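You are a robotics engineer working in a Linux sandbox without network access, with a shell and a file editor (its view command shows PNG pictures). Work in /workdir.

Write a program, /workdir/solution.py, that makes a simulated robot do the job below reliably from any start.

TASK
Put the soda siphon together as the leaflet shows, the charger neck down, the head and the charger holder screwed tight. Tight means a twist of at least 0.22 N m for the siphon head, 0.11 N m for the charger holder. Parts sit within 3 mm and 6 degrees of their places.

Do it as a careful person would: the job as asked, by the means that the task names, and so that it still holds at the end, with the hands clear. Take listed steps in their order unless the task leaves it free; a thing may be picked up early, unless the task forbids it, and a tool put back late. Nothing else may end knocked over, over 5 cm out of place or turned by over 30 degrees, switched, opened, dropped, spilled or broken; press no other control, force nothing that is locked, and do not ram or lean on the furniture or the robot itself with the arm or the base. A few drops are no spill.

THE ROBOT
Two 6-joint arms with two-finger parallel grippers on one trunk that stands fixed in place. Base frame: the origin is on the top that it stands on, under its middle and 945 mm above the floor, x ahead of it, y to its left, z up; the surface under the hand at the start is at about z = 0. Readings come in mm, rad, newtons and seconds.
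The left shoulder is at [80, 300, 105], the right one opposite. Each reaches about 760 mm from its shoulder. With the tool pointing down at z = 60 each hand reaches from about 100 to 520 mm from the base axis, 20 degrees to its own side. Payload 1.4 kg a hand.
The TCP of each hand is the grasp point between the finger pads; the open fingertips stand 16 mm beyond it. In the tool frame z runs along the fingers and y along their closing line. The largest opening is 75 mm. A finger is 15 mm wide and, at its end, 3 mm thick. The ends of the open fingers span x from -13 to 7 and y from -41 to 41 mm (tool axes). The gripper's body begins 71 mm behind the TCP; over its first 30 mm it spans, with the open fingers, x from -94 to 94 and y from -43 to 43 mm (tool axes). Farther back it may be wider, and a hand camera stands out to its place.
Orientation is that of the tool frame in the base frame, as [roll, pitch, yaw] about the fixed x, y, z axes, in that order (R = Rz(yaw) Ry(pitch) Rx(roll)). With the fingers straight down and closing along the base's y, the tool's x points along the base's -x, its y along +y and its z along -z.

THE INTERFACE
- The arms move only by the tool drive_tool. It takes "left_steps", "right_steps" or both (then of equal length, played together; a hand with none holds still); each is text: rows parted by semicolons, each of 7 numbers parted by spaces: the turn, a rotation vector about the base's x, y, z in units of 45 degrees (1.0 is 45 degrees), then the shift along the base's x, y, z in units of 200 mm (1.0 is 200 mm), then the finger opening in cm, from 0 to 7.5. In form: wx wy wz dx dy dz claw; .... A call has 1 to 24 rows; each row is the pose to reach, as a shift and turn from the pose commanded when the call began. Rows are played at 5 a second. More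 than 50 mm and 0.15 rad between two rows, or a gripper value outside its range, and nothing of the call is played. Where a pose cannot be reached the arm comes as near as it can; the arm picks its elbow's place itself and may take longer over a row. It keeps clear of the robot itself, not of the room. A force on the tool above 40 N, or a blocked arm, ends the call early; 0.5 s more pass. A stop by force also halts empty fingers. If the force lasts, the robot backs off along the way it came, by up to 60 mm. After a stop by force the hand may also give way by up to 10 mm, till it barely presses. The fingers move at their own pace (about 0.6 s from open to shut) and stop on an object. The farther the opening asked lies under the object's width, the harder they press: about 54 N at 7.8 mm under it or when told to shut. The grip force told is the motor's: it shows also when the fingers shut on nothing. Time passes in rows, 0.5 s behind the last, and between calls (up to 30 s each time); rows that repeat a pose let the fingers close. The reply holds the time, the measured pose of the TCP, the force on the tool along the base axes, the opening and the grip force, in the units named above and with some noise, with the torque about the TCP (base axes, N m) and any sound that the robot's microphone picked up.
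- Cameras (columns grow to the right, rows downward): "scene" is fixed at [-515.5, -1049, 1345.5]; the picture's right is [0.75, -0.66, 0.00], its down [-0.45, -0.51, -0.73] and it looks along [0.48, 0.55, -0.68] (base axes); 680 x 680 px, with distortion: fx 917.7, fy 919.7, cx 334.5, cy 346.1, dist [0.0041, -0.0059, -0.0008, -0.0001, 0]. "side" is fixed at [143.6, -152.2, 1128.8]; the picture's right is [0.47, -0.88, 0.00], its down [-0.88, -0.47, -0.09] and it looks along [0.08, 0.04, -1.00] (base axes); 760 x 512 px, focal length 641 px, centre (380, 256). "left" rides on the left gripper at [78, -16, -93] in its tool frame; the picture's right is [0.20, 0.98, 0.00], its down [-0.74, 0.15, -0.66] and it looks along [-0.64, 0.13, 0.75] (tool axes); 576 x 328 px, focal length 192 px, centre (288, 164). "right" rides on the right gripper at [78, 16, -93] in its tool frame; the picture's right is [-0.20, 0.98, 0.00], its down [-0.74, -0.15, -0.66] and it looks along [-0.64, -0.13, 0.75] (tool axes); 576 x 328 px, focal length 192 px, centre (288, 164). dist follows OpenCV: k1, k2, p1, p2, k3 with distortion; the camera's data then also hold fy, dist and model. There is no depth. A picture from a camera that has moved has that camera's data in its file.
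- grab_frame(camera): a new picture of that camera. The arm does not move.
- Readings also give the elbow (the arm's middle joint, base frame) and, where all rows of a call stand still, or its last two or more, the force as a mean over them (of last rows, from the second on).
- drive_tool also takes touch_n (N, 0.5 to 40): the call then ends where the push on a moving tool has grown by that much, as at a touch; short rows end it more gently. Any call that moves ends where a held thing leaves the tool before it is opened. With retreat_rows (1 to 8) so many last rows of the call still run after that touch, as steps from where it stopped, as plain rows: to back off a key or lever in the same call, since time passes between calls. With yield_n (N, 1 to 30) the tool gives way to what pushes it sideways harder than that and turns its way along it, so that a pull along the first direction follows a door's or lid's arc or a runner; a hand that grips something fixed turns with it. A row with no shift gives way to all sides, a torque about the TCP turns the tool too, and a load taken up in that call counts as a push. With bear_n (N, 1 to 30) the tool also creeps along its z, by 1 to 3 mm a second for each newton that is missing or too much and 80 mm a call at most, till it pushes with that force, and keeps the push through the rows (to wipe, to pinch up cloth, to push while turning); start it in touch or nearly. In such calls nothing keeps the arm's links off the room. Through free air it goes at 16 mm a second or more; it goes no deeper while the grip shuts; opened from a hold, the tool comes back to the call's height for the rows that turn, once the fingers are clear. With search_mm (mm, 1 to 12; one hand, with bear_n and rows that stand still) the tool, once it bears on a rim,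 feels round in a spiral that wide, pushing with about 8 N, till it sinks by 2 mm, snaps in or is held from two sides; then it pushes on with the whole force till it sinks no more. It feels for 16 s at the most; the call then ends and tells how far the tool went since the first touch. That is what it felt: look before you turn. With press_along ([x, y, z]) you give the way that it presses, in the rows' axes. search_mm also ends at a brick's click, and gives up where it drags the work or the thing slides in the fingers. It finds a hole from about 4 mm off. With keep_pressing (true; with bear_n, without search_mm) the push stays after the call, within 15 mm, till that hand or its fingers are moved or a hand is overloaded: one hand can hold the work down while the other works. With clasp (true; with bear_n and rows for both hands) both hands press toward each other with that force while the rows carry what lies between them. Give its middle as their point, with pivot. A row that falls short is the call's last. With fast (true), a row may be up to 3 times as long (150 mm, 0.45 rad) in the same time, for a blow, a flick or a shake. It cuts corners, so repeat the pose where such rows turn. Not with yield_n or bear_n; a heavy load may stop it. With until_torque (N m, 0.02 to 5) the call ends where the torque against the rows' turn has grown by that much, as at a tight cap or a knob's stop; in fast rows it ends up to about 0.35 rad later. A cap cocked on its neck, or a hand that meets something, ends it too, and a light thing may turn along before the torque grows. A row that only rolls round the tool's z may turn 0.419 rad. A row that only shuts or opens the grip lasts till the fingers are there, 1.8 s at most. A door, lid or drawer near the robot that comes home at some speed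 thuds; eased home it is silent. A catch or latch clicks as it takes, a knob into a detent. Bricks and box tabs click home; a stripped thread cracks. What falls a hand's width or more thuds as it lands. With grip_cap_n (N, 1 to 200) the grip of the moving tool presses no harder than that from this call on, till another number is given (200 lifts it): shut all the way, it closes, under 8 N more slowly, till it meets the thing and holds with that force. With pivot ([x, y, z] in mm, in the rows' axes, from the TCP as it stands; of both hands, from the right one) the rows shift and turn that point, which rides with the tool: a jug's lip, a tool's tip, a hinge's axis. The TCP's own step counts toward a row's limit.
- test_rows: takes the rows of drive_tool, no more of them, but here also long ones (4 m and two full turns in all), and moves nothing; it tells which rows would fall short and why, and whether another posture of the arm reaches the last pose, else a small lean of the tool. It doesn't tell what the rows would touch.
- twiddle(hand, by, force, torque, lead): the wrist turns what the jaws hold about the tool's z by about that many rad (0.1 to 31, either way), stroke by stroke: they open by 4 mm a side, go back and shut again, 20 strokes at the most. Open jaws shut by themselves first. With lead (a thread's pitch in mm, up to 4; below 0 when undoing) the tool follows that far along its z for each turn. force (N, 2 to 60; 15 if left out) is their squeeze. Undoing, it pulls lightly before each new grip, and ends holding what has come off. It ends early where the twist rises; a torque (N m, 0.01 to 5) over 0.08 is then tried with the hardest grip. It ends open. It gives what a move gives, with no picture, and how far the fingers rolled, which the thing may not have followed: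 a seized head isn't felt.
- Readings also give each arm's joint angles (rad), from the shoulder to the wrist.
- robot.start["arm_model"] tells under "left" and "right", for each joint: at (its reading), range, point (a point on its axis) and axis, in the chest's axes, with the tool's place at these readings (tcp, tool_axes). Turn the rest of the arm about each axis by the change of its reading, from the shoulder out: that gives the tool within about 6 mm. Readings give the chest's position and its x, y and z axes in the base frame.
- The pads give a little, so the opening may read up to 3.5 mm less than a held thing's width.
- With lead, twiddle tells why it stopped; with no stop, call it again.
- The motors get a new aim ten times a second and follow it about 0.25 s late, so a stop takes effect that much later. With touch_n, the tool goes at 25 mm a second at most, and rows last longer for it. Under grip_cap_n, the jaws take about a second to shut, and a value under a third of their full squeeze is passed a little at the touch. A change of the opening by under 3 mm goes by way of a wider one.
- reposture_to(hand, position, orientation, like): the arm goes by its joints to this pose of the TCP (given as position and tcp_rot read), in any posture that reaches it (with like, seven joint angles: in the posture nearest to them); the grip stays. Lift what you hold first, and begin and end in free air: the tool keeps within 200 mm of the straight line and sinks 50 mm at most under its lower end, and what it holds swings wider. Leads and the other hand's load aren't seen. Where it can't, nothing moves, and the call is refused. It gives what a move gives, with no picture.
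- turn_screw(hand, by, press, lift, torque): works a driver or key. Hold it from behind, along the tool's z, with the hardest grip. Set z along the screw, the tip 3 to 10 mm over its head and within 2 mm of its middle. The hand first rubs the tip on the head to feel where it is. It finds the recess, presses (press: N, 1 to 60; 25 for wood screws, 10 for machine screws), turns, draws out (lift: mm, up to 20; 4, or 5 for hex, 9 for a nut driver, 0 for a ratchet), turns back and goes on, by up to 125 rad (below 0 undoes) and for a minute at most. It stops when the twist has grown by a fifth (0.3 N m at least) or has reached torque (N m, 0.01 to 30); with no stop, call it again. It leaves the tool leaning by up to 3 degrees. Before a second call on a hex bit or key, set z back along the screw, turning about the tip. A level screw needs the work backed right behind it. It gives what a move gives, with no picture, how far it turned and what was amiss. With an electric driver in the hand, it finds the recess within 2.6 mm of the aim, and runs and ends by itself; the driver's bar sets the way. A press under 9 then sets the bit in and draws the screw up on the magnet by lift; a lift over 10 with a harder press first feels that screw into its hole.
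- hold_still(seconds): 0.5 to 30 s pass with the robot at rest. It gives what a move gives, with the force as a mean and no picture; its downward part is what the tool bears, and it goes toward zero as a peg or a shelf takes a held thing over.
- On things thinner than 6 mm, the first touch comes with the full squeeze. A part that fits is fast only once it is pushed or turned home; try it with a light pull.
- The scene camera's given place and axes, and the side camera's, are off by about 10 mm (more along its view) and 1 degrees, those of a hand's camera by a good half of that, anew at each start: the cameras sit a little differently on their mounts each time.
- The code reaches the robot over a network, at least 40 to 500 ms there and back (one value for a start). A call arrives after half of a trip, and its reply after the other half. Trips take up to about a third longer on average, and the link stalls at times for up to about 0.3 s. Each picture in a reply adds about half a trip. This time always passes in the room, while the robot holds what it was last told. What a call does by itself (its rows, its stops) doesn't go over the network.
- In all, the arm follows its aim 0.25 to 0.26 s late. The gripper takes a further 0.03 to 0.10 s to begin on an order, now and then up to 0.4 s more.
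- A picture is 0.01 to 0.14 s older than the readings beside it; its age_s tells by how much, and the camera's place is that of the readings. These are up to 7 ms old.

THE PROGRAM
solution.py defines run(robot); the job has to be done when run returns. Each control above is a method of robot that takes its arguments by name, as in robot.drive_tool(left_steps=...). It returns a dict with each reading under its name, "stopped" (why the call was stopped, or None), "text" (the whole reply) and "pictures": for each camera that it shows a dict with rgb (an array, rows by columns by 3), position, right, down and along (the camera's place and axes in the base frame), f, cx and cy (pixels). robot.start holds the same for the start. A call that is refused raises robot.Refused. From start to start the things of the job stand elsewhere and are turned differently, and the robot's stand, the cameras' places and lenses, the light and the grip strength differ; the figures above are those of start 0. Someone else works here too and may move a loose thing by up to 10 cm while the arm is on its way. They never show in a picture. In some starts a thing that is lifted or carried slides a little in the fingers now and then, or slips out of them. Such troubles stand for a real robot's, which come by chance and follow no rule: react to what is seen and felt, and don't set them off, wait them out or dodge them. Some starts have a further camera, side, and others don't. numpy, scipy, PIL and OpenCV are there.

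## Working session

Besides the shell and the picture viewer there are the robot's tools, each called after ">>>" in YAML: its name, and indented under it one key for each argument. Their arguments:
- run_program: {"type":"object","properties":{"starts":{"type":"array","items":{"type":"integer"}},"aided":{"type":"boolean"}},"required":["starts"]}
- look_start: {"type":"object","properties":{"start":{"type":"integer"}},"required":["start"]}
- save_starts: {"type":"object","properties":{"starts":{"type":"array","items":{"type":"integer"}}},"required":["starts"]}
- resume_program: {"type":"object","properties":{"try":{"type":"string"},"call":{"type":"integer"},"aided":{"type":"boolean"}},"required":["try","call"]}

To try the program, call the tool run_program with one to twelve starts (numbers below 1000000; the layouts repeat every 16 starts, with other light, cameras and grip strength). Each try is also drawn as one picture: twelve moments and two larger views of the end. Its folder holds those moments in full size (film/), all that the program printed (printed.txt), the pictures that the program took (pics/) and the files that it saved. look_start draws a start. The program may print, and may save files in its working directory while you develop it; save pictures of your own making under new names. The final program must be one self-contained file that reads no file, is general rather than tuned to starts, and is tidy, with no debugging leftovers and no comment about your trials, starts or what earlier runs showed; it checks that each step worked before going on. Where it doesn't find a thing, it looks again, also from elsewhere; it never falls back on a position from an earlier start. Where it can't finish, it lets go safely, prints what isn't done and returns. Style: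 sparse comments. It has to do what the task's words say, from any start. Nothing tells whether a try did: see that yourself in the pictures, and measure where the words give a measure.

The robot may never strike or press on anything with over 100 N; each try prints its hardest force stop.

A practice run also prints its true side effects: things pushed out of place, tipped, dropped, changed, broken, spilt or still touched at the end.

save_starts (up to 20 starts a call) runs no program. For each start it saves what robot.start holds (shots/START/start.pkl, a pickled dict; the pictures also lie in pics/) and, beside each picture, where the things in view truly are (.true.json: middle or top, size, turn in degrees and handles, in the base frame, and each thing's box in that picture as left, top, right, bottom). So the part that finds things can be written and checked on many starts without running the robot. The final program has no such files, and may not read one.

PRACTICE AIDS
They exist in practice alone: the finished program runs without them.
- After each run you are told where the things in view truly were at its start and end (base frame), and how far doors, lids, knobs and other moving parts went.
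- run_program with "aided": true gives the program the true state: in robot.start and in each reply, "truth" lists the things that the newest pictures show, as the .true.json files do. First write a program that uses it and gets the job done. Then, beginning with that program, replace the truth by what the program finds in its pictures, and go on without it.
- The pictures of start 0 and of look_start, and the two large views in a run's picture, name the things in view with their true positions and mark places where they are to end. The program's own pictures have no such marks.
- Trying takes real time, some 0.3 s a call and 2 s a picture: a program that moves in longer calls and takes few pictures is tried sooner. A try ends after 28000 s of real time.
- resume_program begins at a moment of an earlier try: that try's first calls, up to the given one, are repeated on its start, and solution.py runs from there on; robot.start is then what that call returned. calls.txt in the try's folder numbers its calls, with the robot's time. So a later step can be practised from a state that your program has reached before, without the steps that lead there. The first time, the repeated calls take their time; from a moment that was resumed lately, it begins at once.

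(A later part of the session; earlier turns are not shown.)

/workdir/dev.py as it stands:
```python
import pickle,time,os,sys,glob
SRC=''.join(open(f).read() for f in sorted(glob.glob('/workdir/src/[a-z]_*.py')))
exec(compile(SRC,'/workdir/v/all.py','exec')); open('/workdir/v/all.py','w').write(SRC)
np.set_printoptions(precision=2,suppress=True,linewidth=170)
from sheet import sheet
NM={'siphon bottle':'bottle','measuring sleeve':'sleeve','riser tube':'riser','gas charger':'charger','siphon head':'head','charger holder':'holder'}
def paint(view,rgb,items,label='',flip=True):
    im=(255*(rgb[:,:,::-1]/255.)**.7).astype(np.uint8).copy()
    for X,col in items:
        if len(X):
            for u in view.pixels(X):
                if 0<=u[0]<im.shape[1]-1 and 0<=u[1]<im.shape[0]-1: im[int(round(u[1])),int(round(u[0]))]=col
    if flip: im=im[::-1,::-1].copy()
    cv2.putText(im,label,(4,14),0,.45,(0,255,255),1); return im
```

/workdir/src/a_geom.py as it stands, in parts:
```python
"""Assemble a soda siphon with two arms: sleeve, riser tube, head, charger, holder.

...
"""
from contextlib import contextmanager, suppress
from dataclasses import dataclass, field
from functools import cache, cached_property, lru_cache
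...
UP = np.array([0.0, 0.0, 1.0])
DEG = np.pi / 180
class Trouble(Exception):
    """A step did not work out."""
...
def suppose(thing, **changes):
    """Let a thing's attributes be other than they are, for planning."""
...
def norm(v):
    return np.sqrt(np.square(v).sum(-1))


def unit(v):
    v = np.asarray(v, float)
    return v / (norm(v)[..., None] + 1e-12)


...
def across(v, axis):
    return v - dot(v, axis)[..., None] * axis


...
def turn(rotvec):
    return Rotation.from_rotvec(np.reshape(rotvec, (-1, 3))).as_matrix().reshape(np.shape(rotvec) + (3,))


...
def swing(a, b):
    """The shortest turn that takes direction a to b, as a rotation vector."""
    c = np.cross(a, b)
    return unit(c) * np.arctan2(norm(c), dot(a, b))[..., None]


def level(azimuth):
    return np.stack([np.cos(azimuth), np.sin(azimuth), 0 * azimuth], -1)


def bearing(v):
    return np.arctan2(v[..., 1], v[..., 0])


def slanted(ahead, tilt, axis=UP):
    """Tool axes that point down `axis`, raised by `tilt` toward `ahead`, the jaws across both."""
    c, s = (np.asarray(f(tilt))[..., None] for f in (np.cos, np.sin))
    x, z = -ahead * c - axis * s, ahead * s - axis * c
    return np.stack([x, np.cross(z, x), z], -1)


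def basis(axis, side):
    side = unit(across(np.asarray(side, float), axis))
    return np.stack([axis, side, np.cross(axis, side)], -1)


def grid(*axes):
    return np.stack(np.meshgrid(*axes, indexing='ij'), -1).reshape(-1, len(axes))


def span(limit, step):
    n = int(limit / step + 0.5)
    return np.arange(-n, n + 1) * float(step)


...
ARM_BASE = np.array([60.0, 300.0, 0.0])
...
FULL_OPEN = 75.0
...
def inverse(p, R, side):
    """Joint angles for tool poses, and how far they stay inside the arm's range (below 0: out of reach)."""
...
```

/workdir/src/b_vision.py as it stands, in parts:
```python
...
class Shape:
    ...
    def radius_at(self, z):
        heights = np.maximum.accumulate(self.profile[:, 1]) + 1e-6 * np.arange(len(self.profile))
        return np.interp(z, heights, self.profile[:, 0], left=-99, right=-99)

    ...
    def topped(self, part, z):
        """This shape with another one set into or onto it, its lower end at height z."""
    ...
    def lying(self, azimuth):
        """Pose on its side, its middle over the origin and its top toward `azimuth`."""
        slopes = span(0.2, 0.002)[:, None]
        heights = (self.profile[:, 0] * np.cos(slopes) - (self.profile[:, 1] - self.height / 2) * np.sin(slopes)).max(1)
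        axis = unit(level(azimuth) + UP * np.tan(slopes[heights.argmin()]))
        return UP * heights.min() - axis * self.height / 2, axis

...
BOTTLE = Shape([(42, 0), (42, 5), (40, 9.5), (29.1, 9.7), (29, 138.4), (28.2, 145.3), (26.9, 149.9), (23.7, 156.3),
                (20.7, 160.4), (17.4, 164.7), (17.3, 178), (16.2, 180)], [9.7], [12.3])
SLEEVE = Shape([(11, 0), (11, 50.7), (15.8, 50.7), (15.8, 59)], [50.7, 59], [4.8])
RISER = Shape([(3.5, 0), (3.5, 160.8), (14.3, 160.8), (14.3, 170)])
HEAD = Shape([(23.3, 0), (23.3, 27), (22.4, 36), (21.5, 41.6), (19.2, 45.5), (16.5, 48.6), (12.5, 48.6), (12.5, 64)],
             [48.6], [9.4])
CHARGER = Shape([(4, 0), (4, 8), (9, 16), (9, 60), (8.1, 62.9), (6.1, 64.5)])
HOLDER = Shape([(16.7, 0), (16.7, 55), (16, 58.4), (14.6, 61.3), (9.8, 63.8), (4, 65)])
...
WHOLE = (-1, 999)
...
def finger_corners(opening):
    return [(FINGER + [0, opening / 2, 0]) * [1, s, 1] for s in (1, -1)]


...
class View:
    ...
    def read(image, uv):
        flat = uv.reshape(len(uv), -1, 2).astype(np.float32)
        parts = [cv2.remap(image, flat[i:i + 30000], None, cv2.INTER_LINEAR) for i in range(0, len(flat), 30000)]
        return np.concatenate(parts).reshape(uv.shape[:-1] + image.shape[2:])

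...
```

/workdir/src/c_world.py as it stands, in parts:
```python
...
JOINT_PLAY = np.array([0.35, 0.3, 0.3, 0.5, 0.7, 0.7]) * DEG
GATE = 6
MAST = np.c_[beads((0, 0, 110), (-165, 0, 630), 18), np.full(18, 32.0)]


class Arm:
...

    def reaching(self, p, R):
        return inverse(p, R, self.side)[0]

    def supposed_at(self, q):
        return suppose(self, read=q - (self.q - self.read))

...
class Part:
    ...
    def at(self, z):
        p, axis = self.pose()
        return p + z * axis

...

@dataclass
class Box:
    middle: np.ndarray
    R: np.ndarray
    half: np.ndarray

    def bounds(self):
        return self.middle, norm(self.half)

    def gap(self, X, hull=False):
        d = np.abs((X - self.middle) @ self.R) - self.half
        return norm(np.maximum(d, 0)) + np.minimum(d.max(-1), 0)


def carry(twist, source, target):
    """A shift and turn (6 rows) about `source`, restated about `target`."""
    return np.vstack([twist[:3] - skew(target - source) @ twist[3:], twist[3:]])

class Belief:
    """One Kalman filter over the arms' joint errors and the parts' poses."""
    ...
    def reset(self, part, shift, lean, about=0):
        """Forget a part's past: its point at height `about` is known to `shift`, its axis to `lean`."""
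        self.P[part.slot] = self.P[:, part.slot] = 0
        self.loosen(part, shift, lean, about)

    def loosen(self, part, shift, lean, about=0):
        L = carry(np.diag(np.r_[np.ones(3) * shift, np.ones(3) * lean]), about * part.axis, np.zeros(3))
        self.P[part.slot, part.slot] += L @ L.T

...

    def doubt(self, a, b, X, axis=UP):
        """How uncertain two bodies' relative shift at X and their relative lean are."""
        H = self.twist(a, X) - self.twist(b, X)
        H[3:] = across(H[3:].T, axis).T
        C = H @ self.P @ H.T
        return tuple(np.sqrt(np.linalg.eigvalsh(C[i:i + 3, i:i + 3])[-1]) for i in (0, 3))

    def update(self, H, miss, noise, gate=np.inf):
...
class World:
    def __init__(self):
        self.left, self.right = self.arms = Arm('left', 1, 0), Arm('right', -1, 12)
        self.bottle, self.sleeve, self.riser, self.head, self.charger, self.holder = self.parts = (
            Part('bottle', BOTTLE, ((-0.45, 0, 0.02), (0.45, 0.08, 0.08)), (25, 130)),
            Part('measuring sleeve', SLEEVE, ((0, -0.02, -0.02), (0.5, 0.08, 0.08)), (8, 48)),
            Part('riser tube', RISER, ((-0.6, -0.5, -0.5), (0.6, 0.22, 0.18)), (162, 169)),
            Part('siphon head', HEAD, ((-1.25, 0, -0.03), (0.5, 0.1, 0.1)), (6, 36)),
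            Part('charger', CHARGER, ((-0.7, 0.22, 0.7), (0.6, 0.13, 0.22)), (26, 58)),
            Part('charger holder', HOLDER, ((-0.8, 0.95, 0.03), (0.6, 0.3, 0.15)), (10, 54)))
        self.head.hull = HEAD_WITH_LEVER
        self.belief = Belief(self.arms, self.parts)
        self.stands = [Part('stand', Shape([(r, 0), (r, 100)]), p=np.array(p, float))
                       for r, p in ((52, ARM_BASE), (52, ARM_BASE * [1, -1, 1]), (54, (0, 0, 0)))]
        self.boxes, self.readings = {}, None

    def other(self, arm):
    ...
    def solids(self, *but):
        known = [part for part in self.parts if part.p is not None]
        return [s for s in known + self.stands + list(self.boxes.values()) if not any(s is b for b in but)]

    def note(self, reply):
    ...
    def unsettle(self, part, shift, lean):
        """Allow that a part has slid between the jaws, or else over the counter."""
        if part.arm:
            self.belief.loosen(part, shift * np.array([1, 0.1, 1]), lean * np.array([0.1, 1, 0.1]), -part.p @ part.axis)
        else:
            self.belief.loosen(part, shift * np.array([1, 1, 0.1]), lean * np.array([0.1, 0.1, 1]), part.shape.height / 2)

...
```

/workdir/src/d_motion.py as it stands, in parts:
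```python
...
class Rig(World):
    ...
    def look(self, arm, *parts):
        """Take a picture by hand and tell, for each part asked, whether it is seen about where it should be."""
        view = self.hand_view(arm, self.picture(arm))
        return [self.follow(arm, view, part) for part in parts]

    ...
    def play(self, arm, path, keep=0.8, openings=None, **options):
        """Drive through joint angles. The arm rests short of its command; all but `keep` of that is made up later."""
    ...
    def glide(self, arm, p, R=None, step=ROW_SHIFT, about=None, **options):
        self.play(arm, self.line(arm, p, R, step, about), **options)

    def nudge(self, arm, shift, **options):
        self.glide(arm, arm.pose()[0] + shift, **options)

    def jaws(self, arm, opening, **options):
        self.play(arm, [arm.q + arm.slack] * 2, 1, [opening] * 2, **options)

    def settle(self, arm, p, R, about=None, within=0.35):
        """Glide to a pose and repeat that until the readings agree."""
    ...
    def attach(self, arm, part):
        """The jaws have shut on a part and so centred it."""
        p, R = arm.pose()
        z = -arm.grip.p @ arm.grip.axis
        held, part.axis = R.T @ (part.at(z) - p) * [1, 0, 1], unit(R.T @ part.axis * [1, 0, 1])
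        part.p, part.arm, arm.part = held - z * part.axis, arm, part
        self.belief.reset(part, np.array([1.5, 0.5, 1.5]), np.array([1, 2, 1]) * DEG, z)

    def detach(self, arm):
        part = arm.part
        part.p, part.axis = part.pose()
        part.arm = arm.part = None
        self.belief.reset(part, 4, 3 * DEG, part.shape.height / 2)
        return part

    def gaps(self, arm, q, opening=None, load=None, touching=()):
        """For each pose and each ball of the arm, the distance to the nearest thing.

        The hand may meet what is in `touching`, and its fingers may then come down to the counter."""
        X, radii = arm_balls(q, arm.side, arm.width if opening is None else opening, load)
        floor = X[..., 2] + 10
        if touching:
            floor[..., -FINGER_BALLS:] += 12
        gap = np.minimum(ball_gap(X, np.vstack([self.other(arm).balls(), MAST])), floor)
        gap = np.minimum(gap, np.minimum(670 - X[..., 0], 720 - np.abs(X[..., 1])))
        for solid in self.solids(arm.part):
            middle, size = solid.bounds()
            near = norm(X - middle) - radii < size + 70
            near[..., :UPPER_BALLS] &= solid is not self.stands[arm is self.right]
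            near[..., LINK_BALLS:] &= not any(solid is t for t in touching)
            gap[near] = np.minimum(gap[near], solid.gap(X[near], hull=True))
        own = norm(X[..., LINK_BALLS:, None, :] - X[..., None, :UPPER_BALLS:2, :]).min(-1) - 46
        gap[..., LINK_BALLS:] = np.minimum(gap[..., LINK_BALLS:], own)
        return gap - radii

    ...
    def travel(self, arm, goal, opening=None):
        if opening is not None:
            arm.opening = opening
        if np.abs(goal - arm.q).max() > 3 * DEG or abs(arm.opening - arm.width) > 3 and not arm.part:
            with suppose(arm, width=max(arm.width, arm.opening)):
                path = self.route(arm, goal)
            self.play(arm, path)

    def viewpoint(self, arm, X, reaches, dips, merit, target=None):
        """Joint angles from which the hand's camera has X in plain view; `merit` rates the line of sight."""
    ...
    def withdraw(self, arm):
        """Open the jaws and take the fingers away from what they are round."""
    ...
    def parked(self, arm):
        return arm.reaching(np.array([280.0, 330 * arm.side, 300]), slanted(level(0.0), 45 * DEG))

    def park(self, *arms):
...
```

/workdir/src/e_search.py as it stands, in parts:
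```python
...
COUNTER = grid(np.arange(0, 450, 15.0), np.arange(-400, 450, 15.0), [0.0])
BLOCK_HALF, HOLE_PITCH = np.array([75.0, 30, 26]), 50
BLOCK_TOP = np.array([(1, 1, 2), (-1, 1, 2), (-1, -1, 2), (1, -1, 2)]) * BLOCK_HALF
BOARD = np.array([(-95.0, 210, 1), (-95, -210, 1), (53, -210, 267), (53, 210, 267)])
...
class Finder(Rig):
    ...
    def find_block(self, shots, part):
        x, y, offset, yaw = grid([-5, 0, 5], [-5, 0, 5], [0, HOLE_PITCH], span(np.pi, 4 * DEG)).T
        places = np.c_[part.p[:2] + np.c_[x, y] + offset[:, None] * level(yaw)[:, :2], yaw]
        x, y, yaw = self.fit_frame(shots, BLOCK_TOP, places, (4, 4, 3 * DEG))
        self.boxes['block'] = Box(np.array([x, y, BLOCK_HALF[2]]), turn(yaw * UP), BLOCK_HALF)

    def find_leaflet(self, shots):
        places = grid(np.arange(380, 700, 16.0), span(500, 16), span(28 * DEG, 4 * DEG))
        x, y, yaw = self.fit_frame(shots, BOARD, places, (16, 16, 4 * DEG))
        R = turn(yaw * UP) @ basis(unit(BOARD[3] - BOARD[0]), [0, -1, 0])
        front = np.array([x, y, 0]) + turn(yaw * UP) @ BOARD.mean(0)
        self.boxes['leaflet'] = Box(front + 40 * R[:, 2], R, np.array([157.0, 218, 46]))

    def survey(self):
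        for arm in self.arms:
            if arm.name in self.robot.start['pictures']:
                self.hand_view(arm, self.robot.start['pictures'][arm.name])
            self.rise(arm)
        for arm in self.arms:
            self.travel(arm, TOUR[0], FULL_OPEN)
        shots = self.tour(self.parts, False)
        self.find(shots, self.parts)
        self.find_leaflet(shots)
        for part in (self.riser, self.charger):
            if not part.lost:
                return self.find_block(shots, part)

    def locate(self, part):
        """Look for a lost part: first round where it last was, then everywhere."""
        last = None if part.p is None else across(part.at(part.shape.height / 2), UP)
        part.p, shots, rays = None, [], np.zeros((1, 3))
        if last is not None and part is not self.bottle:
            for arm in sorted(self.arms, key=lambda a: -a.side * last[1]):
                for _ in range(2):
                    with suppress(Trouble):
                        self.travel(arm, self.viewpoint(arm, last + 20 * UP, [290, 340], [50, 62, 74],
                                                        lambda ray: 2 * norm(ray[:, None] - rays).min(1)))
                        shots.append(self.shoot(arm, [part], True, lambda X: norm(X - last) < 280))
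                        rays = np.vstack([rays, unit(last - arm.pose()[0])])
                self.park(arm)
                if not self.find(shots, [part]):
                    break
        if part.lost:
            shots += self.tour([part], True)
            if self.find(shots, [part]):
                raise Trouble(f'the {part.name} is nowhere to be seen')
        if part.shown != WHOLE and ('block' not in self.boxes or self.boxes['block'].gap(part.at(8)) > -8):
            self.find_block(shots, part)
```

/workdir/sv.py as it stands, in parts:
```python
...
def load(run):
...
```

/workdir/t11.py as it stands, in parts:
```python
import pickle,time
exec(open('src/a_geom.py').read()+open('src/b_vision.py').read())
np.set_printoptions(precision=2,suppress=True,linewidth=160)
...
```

```bash
cd /workdir && python3 - <<'E'
def sub(f,a,b):
    s=open(f).read(); assert s.count(a)==1,(f,a,s.count(a)); open(f,'w').write(s.replace(a,b))
c='src/c_world.py'
sub(c,'''@dataclass
class Box:
    middle: np.ndarray
    R: np.ndarray
    half: np.ndarray

    def bounds(self):
        return self.middle, norm(self.half)

    def gap(self, X, hull=False):
        d = np.abs((X - self.middle) @ self.R) - self.half
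        return norm(np.maximum(d, 0)) + np.minimum(d.max(-1), 0)
''','''class Box:
    def __init__(self, *half):
        self.half = np.array(half, float)
        self.p = self.R = self.slot = None

    def bounds(self):
        return self.p, norm(self.half)

    def gap(self, X, hull=False):
        d = np.abs((X - self.p) @ self.R) - self.half
        return norm(np.maximum(d, 0)) + np.minimum(d.max(-1), 0)

    def correct(self, step):
        if self.p is not None:
            self.p = self.p + across(step[:3], UP)
''')
sub(c,'''    def loosen(self, part''','''    def tie(self, box, part):
        """A box's place is from now on corrected along with a part's."""
        self.P[box.slot] = self.P[part.slot]
        self.P[:, box.slot] = self.P[:, part.slot]

    def loosen(self, part''')
sub(c,'''    def doubt(self, a, b, X, axis=UP):
        """How uncertain two bodies' relative shift at X and their relative lean are."""
        H = self.twist(a, X) - self.twist(b, X)
        H[3:] = across(H[3:].T, axis).T
        C = H @ self.P @ H.T
        return''','''    def spread(self, a, b, X, axis=UP):
        """Covariance of two bodies' relative shift at X and their relative lean."""
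        H = self.twist(a, X) - self.twist(b, X)
        H[3:] = across(H[3:].T, axis).T
        return H @ self.P @ H.T

    def doubt(self, a, b, X, axis=UP):
        C = self.spread(a, b, X, axis)
        return''')
sub(c,'''        self.belief = Belief(self.arms, self.parts)
''','''        self.block, self.leaflet = self.boxes = Box(*BLOCK_HALF), Box(157, 218, 46)
        self.belief = Belief(self.arms, self.parts + self.boxes)
''')
sub(c,"        self.boxes, self.readings = {}, None\n","        self.readings = None\n")
sub(c,'''        known = [part for part in self.parts if part.p is not None]
        return [s for s in known + self.stands + list(self.boxes.values()) if not any(s is b for b in but)]
''','''        return [s for s in (*self.parts, *self.boxes, *self.stands) if s.p is not None and s not in but]
''')
sub(c,"GATE = 6\n","GATE = 6\nBLOCK_HALF = np.array([75.0, 30, 26])\n")
sub('src/d_motion.py',"not any(solid is t for t in touching)","solid not in touching")
e='src/e_search.py'
sub(e,"BLOCK_HALF, HOLE_PITCH = np.array([75.0, 30, 26]), 50","HOLE_PITCH = 50")
sub(e,"        self.boxes['block'] = Box(np.array([x, y, BLOCK_HALF[2]]), turn(yaw * UP), BLOCK_HALF)\n","        self.block.p, self.block.R = np.array([x, y, BLOCK_HALF[2]]), turn(yaw * UP)\n        self.belief.tie(self.block, part)\n")
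sub(e,'''        R = turn(yaw * UP) @ basis(unit(BOARD[3] - BOARD[0]), [0, -1, 0])
        front = np.array([x, y, 0]) + turn(yaw * UP) @ BOARD.mean(0)
        self.boxes['leaflet'] = Box(front + 40 * R[:, 2], R, np.array([157.0, 218, 46]))
''','''        self.leaflet.R = turn(yaw * UP) @ basis(unit(BOARD[3] - BOARD[0]), [0, -1, 0])
        self.leaflet.p = np.array([x, y, 0]) + turn(yaw * UP) @ BOARD.mean(0) + 40 * self.leaflet.R[:, 2]
        self.belief.tie(self.leaflet, self.bottle)
''')
sub(e,'''        for part in (self.riser, self.charger):
            if not part.lost:
                return self.find_block(shots, part)
''','''        if not (self.riser.lost and self.charger.lost):
            self.find_block(shots, self.charger if self.riser.lost else self.riser)
''')
sub(e,"('block' not in self.boxes or self.boxes['block'].gap(part.at(8)) > -8)","(self.block.p is None or self.block.gap(part.at(8)) > -8)")
sub('src/a_geom.py',"from dataclasses import dataclass, field","from dataclasses import dataclass, field, replace")
sub('src/a_geom.py',"from contextlib import","from collections import namedtuple\nfrom contextlib import")
E
cat > src/f_handle.py <<'E'
# ---------------------------------------------------------------- picking up and putting down

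SPINS = np.arange(48) * 7.5 * DEG
GOOD = 0.6

Stance = namedtuple('Stance', 'merit R')
Move = namedtuple('Move', 'merit arm grip')


@dataclass(eq=False)
class Grip:
    """A part's pose in tool axes, its width there, the grip's force, and how much less good it is than others."""
    p: np.ndarray
    axis: np.ndarray
    width: float
    force: float
    cost: float

    @classmethod
    def on(cls, shape, force, z, tilt, short=0, cost=0):
        """At height z, the fingers `tilt` degrees off the part's axis and `short` of it."""
        axis = -np.array([np.sin(tilt * DEG), 0, np.cos(tilt * DEG)])
        width = 2 * shape.radius_at(min(z, shape.height - 3))
        return cls(short * unit(across(UP, axis)) - z * axis, axis, width, force, cost)

    @property
    def opening(self):
        return min(self.width + 28, FULL_OPEN)

    @property
    def z(self):
        return -self.p @ self.axis


def grips(shape, force, *places):
    return [Grip.on(shape, force, *place, cost=0.04 * i) for i, place in enumerate(places)]


GRIPS = {
    'bottle': grips(BOTTLE, 200, (183, 35), (181, 50, 2), (178, 65, 2), (115, 90, 4), (130, 70), (120, -90)),
    'measuring sleeve': grips(SLEEVE, 15, (57, 35), (57, 50, 2), (61, 42), (55, 65, 5), (55, 78, 5), (55, 90, 5),
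                              (55, -90, 5), (12, -125, 6)),
    'riser tube': grips(RISER, 20, (166, 55), (166, 65, 4), (165, 78, 6), (165, 90, 6), (165, -90, 6)),
    'siphon head': grips(HEAD, 40, (66.5, 42, 3), (65, 55, 3), (68, 25, 2), (61, 75, 3), (58, 90, 2), (58, -90, 2)),
    'charger': grips(CHARGER, 15, (54, 35), (52, 50), (50, 70, 8), (50, 90, 8), (45, -90, 8)),
    'charger holder': grips(HOLDER, 30, (52, 55), (54, 40), (56, 25), (48, 70, 3), (45, 90, 3), (40, -90, 3))}


def onto(held, p, axis, R):
    """The tool pose nearest to the axes R that has what it holds at (p, axis)."""
    R = turn(swing(R @ held.axis, axis)) @ R
    return p - R @ held.p, R


def way_out(R):
    return unit(UP / 2 - R[..., 2])


def best_move(takes, puts):
    """The arm and grip that suit both ends of a move best."""
    moves = [Move(min(take.merit, puts[key].merit) + 0.05 * (take.merit + puts[key].merit) - key[1].cost, *key)
             for key, take in takes.items() if key in puts and min(take.merit, puts[key].merit) > 0]
    return max(moves, key=lambda move: move.merit, default=Move(-1, None, None))


class Handler(Finder):
    def stance(self, arm, grip, p, axis, lifts, touching):
        """The best tool axes for having a part at (p, axis), coming from behind and rising by `lifts`."""
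        sideways = np.cross(UP, axis) if abs(axis[2]) < 0.9 else [0, 1, 0]
        R = turn(SPINS[:, None] * axis) @ basis(axis, sideways) @ basis(grip.axis, [0, 1, 0]).T
        tcp = p - R @ grip.p
        q, room = inverse(np.array([tcp + d * way_out(R) for d in (0, 30, 65)] + [tcp + h * UP for h in lifts]), R, arm.side)
        room, lowest = room.min(0), tcp[:, 2] + (R[:, 2] @ np.vstack(finger_corners(grip.opening)).T).min(1)
        ok = np.flatnonzero((room > 0.02) & (lowest > 1.5))
        if not len(ok):
            return Stance(-1, None)
        gap, room = self.gaps(arm, q[:, ok], grip.opening, touching=touching).min((0, 2)), room[ok]
        merit = np.minimum(np.minimum((gap + 2) / 17, room / 0.15), 1)
        merit *= 1 + 0.005 * np.minimum(gap, 40) + 0.4 * np.minimum(room, 0.4) - 0.04 * np.abs(q[0, ok, 5])
        return Stance(merit.max(), R[ok[merit.argmax()]])

    def stances(self, keys, p, axis, lifts, touching):
        return {(arm, grip): self.stance(arm, grip, p, axis, lifts, touching) for arm, grip in keys}

    def ways_to_hold(self, part):
        capped = part is self.bottle and part.shape.height > 205
        return [(arm, grip) for arm in self.arms for grip in GRIPS[part.name] if not (capped and grip.z > 150)]

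    def on_bottle(self, part):
        if part is self.bottle or part.p is None or self.bottle.p is None:
            return False
        return norm(across(part.at(0) - self.bottle.p, UP)) < 25 and part.at(part.shape.height)[2] > 150

    def lift(self, part):
        """How far a part has to rise to be free."""
        if self.on_bottle(part):
            return max(self.bottle.hull.height + 20 - part.at(0)[2], 10)
        return 40 + 0.7 * max(part.shown[0], 0)

    def takes(self, part, keys=None, gone=()):
        touching = [part, *gone] + [self.bottle] * self.on_bottle(part)
        return self.stances(keys or self.ways_to_hold(part), *part.pose(), [self.lift(part)], touching)

    def approach(self, arm, part, grip, R):
        """Bring the open fingers round a part, looking on the way."""
        p, R = onto(grip, *part.pose(), R)
        self.travel(arm, arm.reaching(p + 65 * way_out(R), R), grip.opening)
        self.unsettle(part, 4, 3 * DEG)
        for stage, back in enumerate((22, 0, 0, 0, 0)):
            if not self.look(arm, part)[0] and not self.look(arm, part)[0]:
                part.lost = True
                raise Trouble(f'the {part.name} is not where it was')
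            p, R = onto(grip, *part.pose(), R)
            if stage > 1 and norm((p - arm.pose()[0]) * [1, 1, 0.8]) < 2:
                break
            arm.grip, arm.way_out = grip, R.T @ way_out(R) * 50
            self.settle(arm, p + back * way_out(R), R, within=1.5 if back else 0.7)
            self.unsettle(part, 0.7, 0.5 * DEG)

    def shut(self, arm, part):
        for _ in range(2):
            self.jaws(arm, 0, grip_cap_n=arm.grip.force)
            if abs(arm.width - arm.grip.width + 1.5) < 3:
                return
        part.lost = True
        raise Trouble(f'the {arm.name} hand has not got the {part.name}')

    def pick(self, arm, part, grip, R):
        self.approach(arm, part, grip, R)
        self.shut(arm, part)
        lift = self.lift(part)
        self.attach(arm, part)
        self.look(arm, part)
        p, R = arm.pose()
        self.glide(arm, p + lift * UP, R, step=10)
        if arm.pose()[0][2] < p[2] + lift - 6:
            self.glide(arm, p + lift * UP, R, step=10, keep=0.2)
        part.shown = WHOLE
        self.unsettle(part, 1, 2 * DEG)
        self.look(arm, part)

    def held(self, arm):
        return replace(arm.grip, p=arm.part.p, axis=arm.part.axis)

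    def let_go(self, arm):
        part = self.detach(arm)
        self.withdraw(arm)
        return part

    def put_down(self, arm, p, axis):
        part = arm.part
        merit, R = self.stance(arm, self.held(arm), p + 2 * UP, axis, [35], [part])
        if merit <= 0:
            raise Trouble(f'the {part.name} cannot be put down there')
        self.travel(arm, arm.reaching(*onto(part, p + 35 * UP, axis, R)))
        for height in (12, -3 * axis[2]):
            self.unsettle(part, 1.5, 2 * DEG)
            self.look(arm, part)
            self.settle(arm, *onto(part, p + height * UP, axis, arm.pose()[1]), within=1)
        self.let_go(arm)
        part.p, part.axis = np.r_[part.p[:2], p[2]], axis
        self.rest(part, 4)
        part.lost = not self.look(arm, part)[0]
        if part.lost:
            raise Trouble(f'the {part.name} did not stay where it was put')

    def free_rests(self, part, spots):
        """Poses on the counter, clear of all else, that a part may be put down in, with what speaks against each."""
        rests = [(0 * UP, UP, 0)] if part not in (self.riser, self.charger) else []
        if part is not self.bottle:
            rests += [(*part.shape.lying(a), 0.3 if part is self.head else 0.05) for a in np.arange(8) * np.pi / 4]
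        for spot in spots:
            for foot, axis, cost in rests:
                with suppose(part, p=spot + foot, axis=axis):
                    balls = part.balls()
                if min((solid.gap(balls[:, :3], hull=True) - balls[:, 3]).min() for solid in self.solids(part)) > 20:
                    yield spot + foot, axis, cost

    def detour(self, part, takes, puts):
        """A move to a place on the counter from which the part is better to take: merit, move and pose."""
        spots = grid(np.arange(170, 400, 45.0), span(180, 45), [0])
        spots = spots[np.argsort(norm(spots - [280, 0, 0]) + 0.3 * norm(spots - part.at(0)))]
        first_keys, second_keys = ([key for key in ends if ends[key].merit > 0] for ends in (takes, puts))
        best = -1, None, None
        for tried, (p, axis, cost) in enumerate(self.free_rests(part, spots) if second_keys else ()):
            first = best_move(takes, self.stances(first_keys, p, axis, [35], [part]))
            if first.merit - cost > best[0]:
                second = best_move(self.stances(second_keys, p, axis, [40], [part]), puts)
                merit = min(first.merit, max(second.merit, 0.3)) - cost
                best = max(best, (merit, first, (p, axis)), key=lambda b: b[0])
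            if best[0] > 1 - 0.005 * tried:
                break
        return best

    def fetch(self, part, puts):
        """Pick a part up so that it can go to the stances `puts`; if need be, put it down elsewhere first."""
        for detours in range(3):
            takes = self.takes(part)
            move = best_move(takes, puts)
            merit, first, pose = self.detour(part, takes, puts) if move.merit < GOOD and detours < 2 else (-1, None, None)
            if first is None or move.merit > max(merit - 0.4, 0):
                break
            self.pick(first.arm, part, first.grip, takes[first.arm, first.grip].R)
            self.put_down(first.arm, *pose)
            self.park(first.arm)
        if move.arm is None:
            raise Trouble(f'neither hand can take the {part.name} to its place')
        self.pick(move.arm, part, move.grip, takes[move.arm, move.grip].R)
        return move.arm

    def empty_hands(self):
        """Put down on the counter what a hand still holds, and park both."""
        for arm in sorted(self.arms, key=lambda a: a.part is not None):
            if arm.part:
                part, held = arm.part, self.held(arm)
                if self.on_bottle(part):
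                    self.nudge(arm, self.lift(part) * UP, step=10)
                spots = grid(np.arange(130, 430, 40.0), span(400, 40), [0])
                for p, axis, _ in self.free_rests(part, spots[np.argsort(norm(spots - part.at(0)))]):
                    if self.stance(arm, held, p + 2 * UP, axis, [35], [part]).merit > GOOD:
                        self.put_down(arm, p, axis)
                        break
                else:
                    raise Trouble(f'there is no place to put the {part.name} down')
            self.park(arm)


E
cat > src/g_job.py <<'E'
# ---------------------------------------------------------------- the siphon

@dataclass
class Thread:
    """Pitch, the twist aimed at, and where and how far off upright (degrees) the fingers turn the cap."""
    pitch: float
    twist: float
    z: float
    tilts: tuple
    force: float


@dataclass
class Fit:
    """Heights of a part's lower end over the bottle's foot: at the mouth, on the way in, put in, and when home."""
    mouth: float
    stages: tuple
    rest: float
    home: float
    thread: Thread = None


FITS = {
    'measuring sleeve': Fit(180, (170, 143), 130.3, 130.3),
    'riser tube': Fit(189.3, (179, 140, 90, 42), 29, 29),
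    'siphon head': Fit(199, (186, 178, 171), 177, 171, Thread(2.0, 0.44, 64, (45, 55, 65), 40)),
    'charger': Fit(235, (225,), 217, 217),
    'charger holder': Fit(281.5, (270, 241, 233, 226), 229.5, 225, Thread(1.5, 0.36, 48, (50, 60, 70), 30))}
STEADYING = grips(BOTTLE, 40, (114, 90, 4), (122, 90, 4), (124, 95, 4))
LONGEST_STROKE, WIND_UP, FIRM_TWIST = 125 * DEG, 0.03 / DEG, 0.22

Arc = namedtuple('Arc', 'merit tilt start end')
Station = namedtuple('Station', 'merit arm grip R')


def stacked(heights):
    """Outline and hull of the bottle with these parts on it. The charger leans loosely, so it is in the hull only."""
    shape = hull = BOTTLE
    for part, z in heights.items():
        shape, hull = shape if part.shape is CHARGER else shape.topped(part.shape, z), hull.topped(part.hull, z)
    return dict(shape=shape, hull=hull)


class Job(Handler):
    def __init__(self, robot):
        super().__init__(robot)
        self.fitted, self.to_do = {}, list(self.parts[1:])

    def stack(self, part, z):
        if z is None:
            self.fitted.pop(part, None)
        else:
            self.fitted[part], part.p, part.lost = z, None, False
        vars(self.bottle).update(stacked(self.fitted))

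    # Where to work

    def seatings(self, part, keys=None, gone=()):
        fit = FITS[part.name]
        depth = fit.mouth - fit.stages[-1]
        keys = keys or [(arm, grip) for arm, grip in self.ways_to_hold(part) if grip.z > 40]
        touching = [self.bottle, part, *gone] + [self.charger] * (part is self.holder)
        return self.stances(keys, self.bottle.at(fit.stages[-1]), self.bottle.axis, [depth / 2, depth + 25], touching)

    def arc(self, arm, part, gone=()):
        """The best slant and the azimuths between which a hand can turn a cap."""
        fit, best = FITS[part.name], Arc(-1, 0, 0, 0)
        p, opening = self.bottle.at(fit.home + fit.thread.z + 3), Grip.on(part.shape, 0, fit.thread.z, 0).opening
        azimuths = span(np.pi, 4 * DEG) + bearing(p - ARM_BASE * [1, arm.side, 1])
        for tilt in np.array(fit.thread.tilts) * DEG:
            R = slanted(level(azimuths), tilt)
            q, room = inverse(np.array([p + 0 * way_out(R), p + 55 * way_out(R)]), R, arm.side)
            ok = (room[0] > 0.08) & (room[1] > 0.02)
            ok[ok] = self.gaps(arm, q[:, ok], opening, touching=[self.bottle, part, *gone]).min((0, 2)) > 15
            for a, b in np.flatnonzero(np.diff(np.r_[0, ok, 0])).reshape(-1, 2):
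                middle, swept = (azimuths[a] + azimuths[b - 1]) / 2, min(azimuths[b - 1] - azimuths[a], LONGEST_STROKE)
                merit = (swept - 30 * DEG) / (75 * DEG) - 0.2 * abs(tilt - 55 * DEG)
                best = max(best, Arc(merit, tilt, middle + swept / 2, middle - swept / 2))
        return best

    def station(self, part, gone=()):
        """The best way for one hand to steady the bottle while the other turns a cap."""
        best = Station(-1, None, None, None)
        for arm in self.arms:
            for grip in STEADYING:
                merit, R = self.stance(arm, grip, self.bottle.p, UP, [], [self.bottle, part, *gone])
                if merit - grip.cost > max(best.merit, 0):
                    with arm.supposed_at(arm.reaching(*onto(grip, self.bottle.p, UP, R))):
                        merit = min(merit - grip.cost, self.arc(self.other(arm), part, gone).merit)
                    best = max(best, Station(merit, arm, grip, R), key=lambda station: station.merit)
        return best

    def workability(self, foot, enough):
        """How well the steps still to do would go with the bottle there."""
        merit, heights = 2, dict(self.fitted)
        for i, part in enumerate(self.to_do):
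            gone = self.to_do[:i]
            with suppose(self.bottle, p=foot, axis=UP, **stacked(heights)):
                if FITS[part.name].thread:
                    merit = min(merit, self.station(part, gone).merit)
                if part not in self.fitted and merit > enough:
                    puts = self.seatings(part, gone=gone)
                    merit = min(merit, max(put.merit for put in puts.values()))
                    if not part.lost and merit > enough:
                        direct = best_move(self.takes(part, gone=gone), puts).merit
                        merit = min(merit, max(direct, GOOD + 0.05 if part.shown == WHOLE else 0.3))
            if merit <= enough:
                break
            heights[part] = FITS[part.name].home
        return merit

    def place_bottle(self):
        """Stand the bottle where both hands can work on it, unless they can where it is."""
        bottle = self.bottle
        best = (self.workability(bottle.p, 0) if bottle.axis[2] > 0.9 else -1) + 0.15, None, None
        if best[0] > (0.35 if self.fitted else GOOD + 0.15):
            return
        takes = self.takes(bottle)
        keys = [key for key in takes if takes[key].merit > 0]
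        spots = grid(np.arange(210, 420, 25.0), span(175, 25), [0])
        spots = spots[np.argsort(norm(spots - [335, 0, 0]) + 0.35 * norm(spots - bottle.p))]
        for tried, (foot, _, _) in enumerate(self.free_rests(bottle, spots)):
            puts = self.stances(keys, foot, UP, [35], [bottle])
            merit = max(best_move(takes, puts).merit, GOOD - 0.1)
            if merit > best[0]:
                best = max(best, (min(merit, self.workability(foot, best[0])), foot), key=lambda b: b[0])
            if best[0] > 1 - 0.008 * tried:
                break
        if best[1] is not None:
            arm = self.fetch(bottle, self.stances(self.ways_to_hold(bottle), best[1], UP, [35], [bottle]))
            self.put_down(arm, best[1], UP)
            self.park(arm)

    # Putting a part in

    def over(self, arm, height):
        """The tool pose that has the held part on the bottle's axis; the holder first seeks the charger's top."""
        p = self.bottle.at(height)
        if arm.part is self.holder:
            p = p + across(self.charger.at(CHARGER.height) - p, UP) * np.clip((height - 250) / 40, 0, 0.6)
        return onto(arm.part, p, self.bottle.axis, arm.pose()[1])

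    def height(self, part):
        return (part.at(0) - self.bottle.p) @ self.bottle.axis

    def expect(self, part, z):
        part.p, part.axis, part.shown = self.bottle.at(z), self.bottle.axis, WHOLE
        if part is self.charger:
            self.belief.reset(part, 3, 6 * DEG, 10)
        else:
            self.belief.reset(part, np.array([2, 2, 5]), 2 * DEG, part.shape.height)

    def watch(self, arm):
        """Both hands look at the held part and at the bottle."""
        part, bottle = arm.part, self.bottle
        self.unsettle(part, 0.3, 0.3 * DEG)
        self.unsettle(bottle, 0.3, 0)
        beside = [self.charger] if part is self.holder and self.height(part) > 275 else []
        own, other = self.look(arm, part, bottle), self.look(self.other(arm), bottle, part, *beside)
        return own[1] or other[0], own[0] or other[1]

    def post(self, arm, earlier):
        """Send the free hand to look across the direction in which the held part's place is least sure."""
        part, fit, helper = arm.part, FITS[arm.part.name], self.other(arm)
        unsure = np.r_[np.linalg.eigh(self.belief.spread(part, self.bottle, part.at(0))[:2, :2])[1][:, 1], 0]
        p, R = self.over(arm, fit.stages[-1])
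        swept = np.vstack([arm.q, arm.reaching(np.array([p, (p + arm.pose()[0]) / 2, p + 50 * way_out(R)]), R)])
        X = self.bottle.at(fit.mouth + 5)
        with arm.supposed_at(swept):
            q = self.viewpoint(helper, X, [190, 220, 260], [5, 15, 30],
                               lambda ray: ray[:, 2] - 4 * (ray @ unsure) ** 2 + unlike(ray, earlier), self.bottle)
        self.travel(helper, q, FULL_OPEN)
        earlier.append(helper.gaze(X))

    def centre(self, arm):
        """Line the held part up just over the mouth; tells how far off it may still be."""
        part, height = arm.part, FITS[arm.part.name].mouth + 5
        for _ in range(4):
            self.settle(arm, *self.over(arm, height), about=part.at(0))
            self.watch(arm)
            p, R = self.over(arm, height)
            if norm(across(p + R @ part.p - part.at(0), UP)) < 0.7 and norm(part.pose()[1] - self.bottle.axis) < 1.5 * DEG:
                break
        return np.sqrt(np.linalg.eigvalsh(self.belief.spread(part, self.bottle, part.at(0))[:2, :2])[1])

    def lower(self, arm):
        """Lower the held part stage by stage; tells whether it went in."""
        part, fit = arm.part, FITS[arm.part.name]
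        for height in fit.stages:
            for _ in range(2):
                self.glide(arm, *self.over(arm, height), step=8, about=part.at(0))
                self.watch(arm)
                if self.height(part) < max(height + 4, fit.rest + 2.5):
                    break
            else:
                return False
        return True

    def insert(self, arm):
        part, fit, rays = arm.part, FITS[arm.part.name], []
        held = self.held(arm)
        merit, R = self.seatings(part, [(arm, held)])[arm, held]
        if merit <= 0:
            raise Trouble(f'the {part.name} has turned in the hand')
        self.travel(arm, arm.reaching(*onto(part, self.bottle.at(fit.mouth + 25), self.bottle.axis, R)))
        if part is self.holder:
            self.expect(self.charger, self.fitted[self.charger])
        self.unsettle(part, 2, 3 * DEG)
        self.look(arm, part, self.bottle)
        blind = 0
        for attempt in range(6):
            self.post(arm, rays)
            bottle_seen, part_seen = self.watch(arm)
            if not (bottle_seen and part_seen):
                blind += 1
                if blind == 3:
                    self.bottle.lost = not bottle_seen
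                    raise Trouble(f'the {part.name} is not seen over the bottle')
            elif (self.centre(arm) < 1.2 or attempt) and self.lower(arm):
                self.let_go(arm)
                return
            if self.height(part) < fit.mouth + 2:
                self.nudge(arm, (fit.mouth + 6 - self.height(part)) * UP, step=10)
        raise Trouble(f'the {part.name} does not go in')

    def seated(self, part, z, posted=None):
        """Whether a part is seen to sit on the bottle at height z. If it sits amiss, its pose is kept."""
        self.stack(part, None)
        self.expect(part, z)
        X, rays, sightings = self.bottle.at(z + part.shape.height - 10), [], 0
        for attempt in range(3):
            arm = posted or self.arms[attempt % 2]
            if posted:
                self.look(self.other(arm), self.bottle, part)
            else:
                self.park(self.other(arm))
                self.travel(arm, self.viewpoint(arm, X, [190, 220], [5, 15, 30],
                                                lambda ray: 2 * ray[:, 2] + unlike(ray, rays), part), FULL_OPEN)
            posted = None
            rays.append(arm.gaze(X))
            bottle_seen, part_seen = self.look(arm, self.bottle, part)
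            sightings += part_seen
            off, lean = self.height(part) - z, norm(part.axis - self.bottle.axis)
            aside = norm(across(part.at(max(FITS[part.name].stages[0] - z, 0)) - self.bottle.p, self.bottle.axis))
            if bottle_seen and part_seen and abs(off) < 2.5 and aside < 4 and lean < (14 if part is self.charger else 5) * DEG:
                self.stack(part, z)
                return True
        part.lost = sightings < 2 or off < -3
        return False

    def fit(self, part, again):
        rest = FITS[part.name].rest
        if again and (part.p is None or self.on_bottle(part)) and self.seated(part, rest):
            return
        self.park(*self.arms)
        if part.lost:
            self.locate(part)
        self.place_bottle()
        arm = self.fetch(part, self.seatings(part))
        self.insert(arm)
        if not self.seated(part, rest, self.other(arm)):
            raise Trouble(f'the {part.name} does not sit right')

    # Screwing a cap on

    def ring(self, arm, part, arc, azimuths, press=0):
        p = self.bottle.at(self.fitted[part] + FITS[part.name].thread.z)
        return arm.reaching(p - np.multiply.outer(press, UP), slanted(level(np.array(azimuths)), arc.tilt))

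    def stroke(self, arm, part, arc, angle, force):
        """Shut the jaws on the cap at the arc's start and turn it."""
        t = np.linspace(0, 1, int(angle / (7 * DEG)) + 2)
        q = self.ring(arm, part, arc, arc.start - angle * t, t * angle / (60 * DEG))
        self.play(arm, np.vstack([q[:1], q[:1], q]), openings=[arm.grip.opening] + [0] * (len(q) + 1), grip_cap_n=force)
        if arm.width < arm.grip.width - 5:
            raise Trouble(f'the fingers have slipped off the {part.name}')

    def swing_back(self, arm, part, arc, angle):
        """Open the jaws, go back by the angle turned, and look again."""
        fit = FITS[part.name]
        self.stack(part, max(self.fitted[part] - angle / (2 * np.pi) * fit.thread.pitch, fit.home))
        q = self.ring(arm, part, arc, np.linspace(arc.start - angle, arc.start, int(angle / (16 * DEG)) + 2))
        path = np.vstack([arm.q + arm.slack, q[1:], q[-1:]])
        self.play(arm, path, openings=[arm.grip.opening] * len(path), fast=True)
        self.belief.loosen(self.bottle, np.array([0.7, 0.7, 0]), 0.2 * DEG, 115)
        self.look(arm, self.bottle)

    def snug(self, arm, part, arc):
        """Turn on in small steps, with the hardest grip, until both arms feel the twist."""
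        aim, steady, swept, strain = FITS[part.name].thread.twist, self.other(arm), 0, 0
        while swept < 7 * np.pi:
            self.stroke(arm, part, arc, 0, 200)
            angle, step = 0, 8 * DEG
            while angle + step <= arc.start - arc.end:
                self.play(arm, self.ring(arm, part, arc, arc.start - angle - step * np.array([0.5, 1, 1, 1]), 1), keep=1)
                angle, twist = angle + step, (arm.torque[2] - steady.torque[2]) / 2
                strain += step * max(twist - FIRM_TWIST, 0)
                if twist > aim or strain > 2.5 * DEG:
                    return
                step = np.clip((aim - twist) / WIND_UP, 3 * DEG, (10 if swept + angle < np.pi / 2 else 16) * DEG)
            swept += angle
            self.swing_back(arm, part, arc, angle)
        raise Trouble(f'the {part.name} does not get tight')

    def tighten(self, part):
        fit = FITS[part.name]
        self.charger.p = None if self.charger in self.fitted else self.charger.p
        self.park(*self.arms)
        self.place_bottle()
        merit, steady, grip, R = self.station(part)
        if merit <= 0:
            raise Trouble(f'the hands find no room to screw the {part.name} on')
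        self.approach(steady, self.bottle, grip, R)
        self.shut(steady, self.bottle)
        self.belief.loosen(self.bottle, np.array([1.5, 1.5, 0]), 0.3 * DEG, 115)
        self.look(steady, self.bottle)
        arm = self.other(steady)
        arc = self.arc(arm, part)
        if arc.merit <= 0:
            raise Trouble(f'the {arm.name} hand has no room to turn the {part.name}')
        grip = Grip.on(self.bottle.shape, fit.thread.force, self.fitted[part] + fit.thread.z, arc.tilt / DEG)
        self.approach(arm, self.bottle, grip, slanted(level(arc.start), arc.tilt))
        while (free := (self.fitted[part] - fit.home) / fit.thread.pitch * 2 * np.pi - 20 * DEG) > 5 * DEG:
            angle = free / np.ceil(free / (arc.start - arc.end))
            self.stroke(arm, part, arc, angle, grip.force)
            self.swing_back(arm, part, arc, angle)
        self.snug(arm, part, arc)
        self.withdraw(arm)
        self.withdraw(steady)
        self.belief.loosen(self.bottle, np.array([3, 3, 0]), 0.3 * DEG)
        if not self.seated(part, fit.home):
            if not part.lost and self.height(part) < fit.rest + 2.5:
                self.stack(part, np.clip(self.height(part) - 1, fit.home, fit.rest))
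            raise Trouble(f'the {part.name} is not screwed home')

    # The whole job

    def mount(self, part):
        for attempt in range(8):
            try:
                self.empty_hands()
                if self.bottle.lost:
                    self.locate(self.bottle)
                if part not in self.fitted:
                    self.fit(part, attempt > 0)
                if FITS[part.name].thread:
                    self.tighten(part)
                return
            except Trouble as trouble:
                print(f'{part.name}: {trouble}')
        raise Trouble(f'giving up on the {part.name}')

    def clear_away(self):
        for _ in range(3):
            with suppress(Trouble):
                return self.empty_hands()
        for arm in self.arms:
            with suppress(Trouble):
                if arm.part:
                    self.let_go(arm)
                self.park(arm)

    def assemble(self):
        try:
            self.survey()
            while self.to_do:
                self.mount(self.to_do[0])
                print(f'The {self.to_do.pop(0).name} is in place.')
        except Trouble as trouble:
            print(f'Not done: {", ".join(part.name for part in self.to_do)} ({trouble}).')
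        self.clear_away()


def run(robot):
    Job(robot).assemble()
E
python3 - <<'E'
def sub(f,a,b):
    s=open(f).read(); assert s.count(a)==1,(f,a,s.count(a)); open(f,'w').write(s.replace(a,b))
sub('/workdir/src/c_world.py','''    def reaching(self''','''    def gaze(self, X):
        p, R = self.pose()
        return unit(X - p - R @ self.eye)

    def reaching(self''')
e='/workdir/src/e_search.py'
sub(e,'''@dataclass
class Shot:''','''def unlike(rays, earlier):
    """How far lines of sight differ from those used earlier."""
    return 2 * np.minimum(norm(rays[:, None] - np.array(earlier)).min(1), 1) if earlier else 0


@dataclass
class Shot:''')
sub(e,"None, [], np.zeros((1, 3))","None, [], []")
sub(e,'''                        self.travel(arm, self.viewpoint(arm, last + 20 * UP, [290, 340], [50, 62, 74],
                                                        lambda ray: 2 * norm(ray[:, None] - rays).min(1)))
''','''                        q = self.viewpoint(arm, last + 20 * UP, [290, 340], [50, 62, 74], lambda ray: unlike(ray, rays))
                        self.travel(arm, q, FULL_OPEN)
''')
sub(e,"                        rays = np.vstack([rays, unit(last - arm.pose()[0])])\n","                        rays.append(arm.gaze(last))\n")
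E
cat > p1.py <<'E'
from dev import *
import json
def truth(n):
    T={}
    for f in glob.glob(f'/workdir/shots/{n}/pics/000_*.true.json'):
        for t in json.load(open(f))['things']: T[NM.get(t['name'],t['name'])]=t
    return T
class Stub:
    def __init__(s,n): s.start=pickle.load(open(f'/workdir/shots/{n}/start.pkl','rb'))
def setup(n):
    w=Job(Stub(n)); T=truth(n)
    for k in NM.values():
        part=getattr(w,k); part.p=np.r_[T[k]['centre'][:2],round(T[k]['foot_top_z'][0])].astype(float)
    w.riser.shown=(47,999); w.charger.shown=(17,999)
    w.block.p=np.array(T['parts block']['centre'],float); w.block.R=turn(UP*T['parts block']['yaw']*DEG)
    x,y=T['leaflet']['centre'][:2]; yaw=(T['leaflet']['yaw']+90)*DEG
    w.leaflet.R = turn(yaw * UP) @ basis(unit(BOARD[3] - BOARD[0]), [0, -1, 0]); w.leaflet.p = np.array([x, y, 0]) + turn(yaw * UP) @ BOARD.mean(0) + 40 * w.leaflet.R[:, 2]
    for a in w.arms: a.read=w.parked(a)
    return w
def gs(m): return f'{m.merit:.2f} '+(f'{m.arm.name[0]}{m.grip.z:.0f}/{np.arctan2(-m.grip.axis[0],-m.grip.axis[2])/DEG:.0f}' if m.arm else '-')
if __name__=='__main__':
  for n in map(int,sys.argv[1:]):
    w=setup(n); t0=time.time(); b=w.bottle; here=w.workability(b.p,-2); p0=b.p.copy(); note=[]
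    def fetch(part,puts): m=best_move(w.takes(part),puts); note.append(gs(m)); return m.arm
    w.fetch=fetch; w.put_down=lambda a,p,ax: setattr(b,'p',p); w.park=lambda *a:0
    w.place_bottle(); print(n,'here %.2f'%here,p0[:2],'->',b.p[:2],note,'%.2f'%w.workability(b.p,-2),'%.1fs'%(time.time()-t0)); row=[]
    for part in w.parts[1:]:
        takes,puts=w.takes(part),w.seatings(part); m=best_move(takes,puts); s=part.name[-6:]+' '+gs(m)
        if m.merit<GOOD: d=w.detour(part,takes,puts); s+=f' DET {d[0]:.2f} '+(gs(d[1])+str(d[2][0][:2].round())+str(d[2][1].round(1)) if d[1] else '')
        w.stack(part,FITS[part.name].home)
        if FITS[part.name].thread: st=w.station(part); s+=' ST '+gs(st)
        row.append(s)
    print('    ',' | '.join(row))
E
export OMP_NUM_THREADS=1; (timeout 500 python3 p1.py 0 1 2 3 4 5 6 7 > v/o1.txt 2>&1 & sleep 1; timeout 500 python3 p1.py 8 9 10 11 12 13 14 15 > v/o2.txt 2>&1; wait); cat v/o1.txt v/o2.txt
```

```text
Traceback (most recent call last):
  File "/workdir/p1.py", line 23, in <module>
    w=setup(n); t0=time.time(); b=w.bottle; here=w.workability(b.p,-2); p0=b.p.copy(); note=[]
                                                 ~~~~~~~~~~~~~^^^^^^^^
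  File "/workdir/v/all.py", line 1561, in workability
    direct = best_move(self.takes(part, gone=gone), puts).merit
                       ~~~~~~~~~~^^^^^^^^^^^^^^^^^
  File "/workdir/v/all.py", line 1330, in takes
    touching = [part, *gone] + [self.bottle] * self.on_bottle(part)
                               ~~~~~~~~~~~~~~^~~~~~~~~~~~~~~~~~~~~~
TypeError: can't multiply sequence by non-int of type 'numpy.bool'
Traceback (most recent call last):
  File "/workdir/p1.py", line 23, in <module>
    w=setup(n); t0=time.time(); b=w.bottle; here=w.workability(b.p,-2); p0=b.p.copy(); note=[]
                                                 ~~~~~~~~~~~~~^^^^^^^^
  File "/workdir/v/all.py", line 1561, in workability
    direct = best_move(self.takes(part, gone=gone), puts).merit
                       ~~~~~~~~~~^^^^^^^^^^^^^^^^^
  File "/workdir/v/all.py", line 1330, in takes
    touching = [part, *gone] + [self.bottle] * self.on_bottle(part)
                               ~~~~~~~~~~~~~~^~~~~~~~~~~~~~~~~~~~~~
TypeError: can't multiply sequence by non-int of type 'numpy.bool'
```

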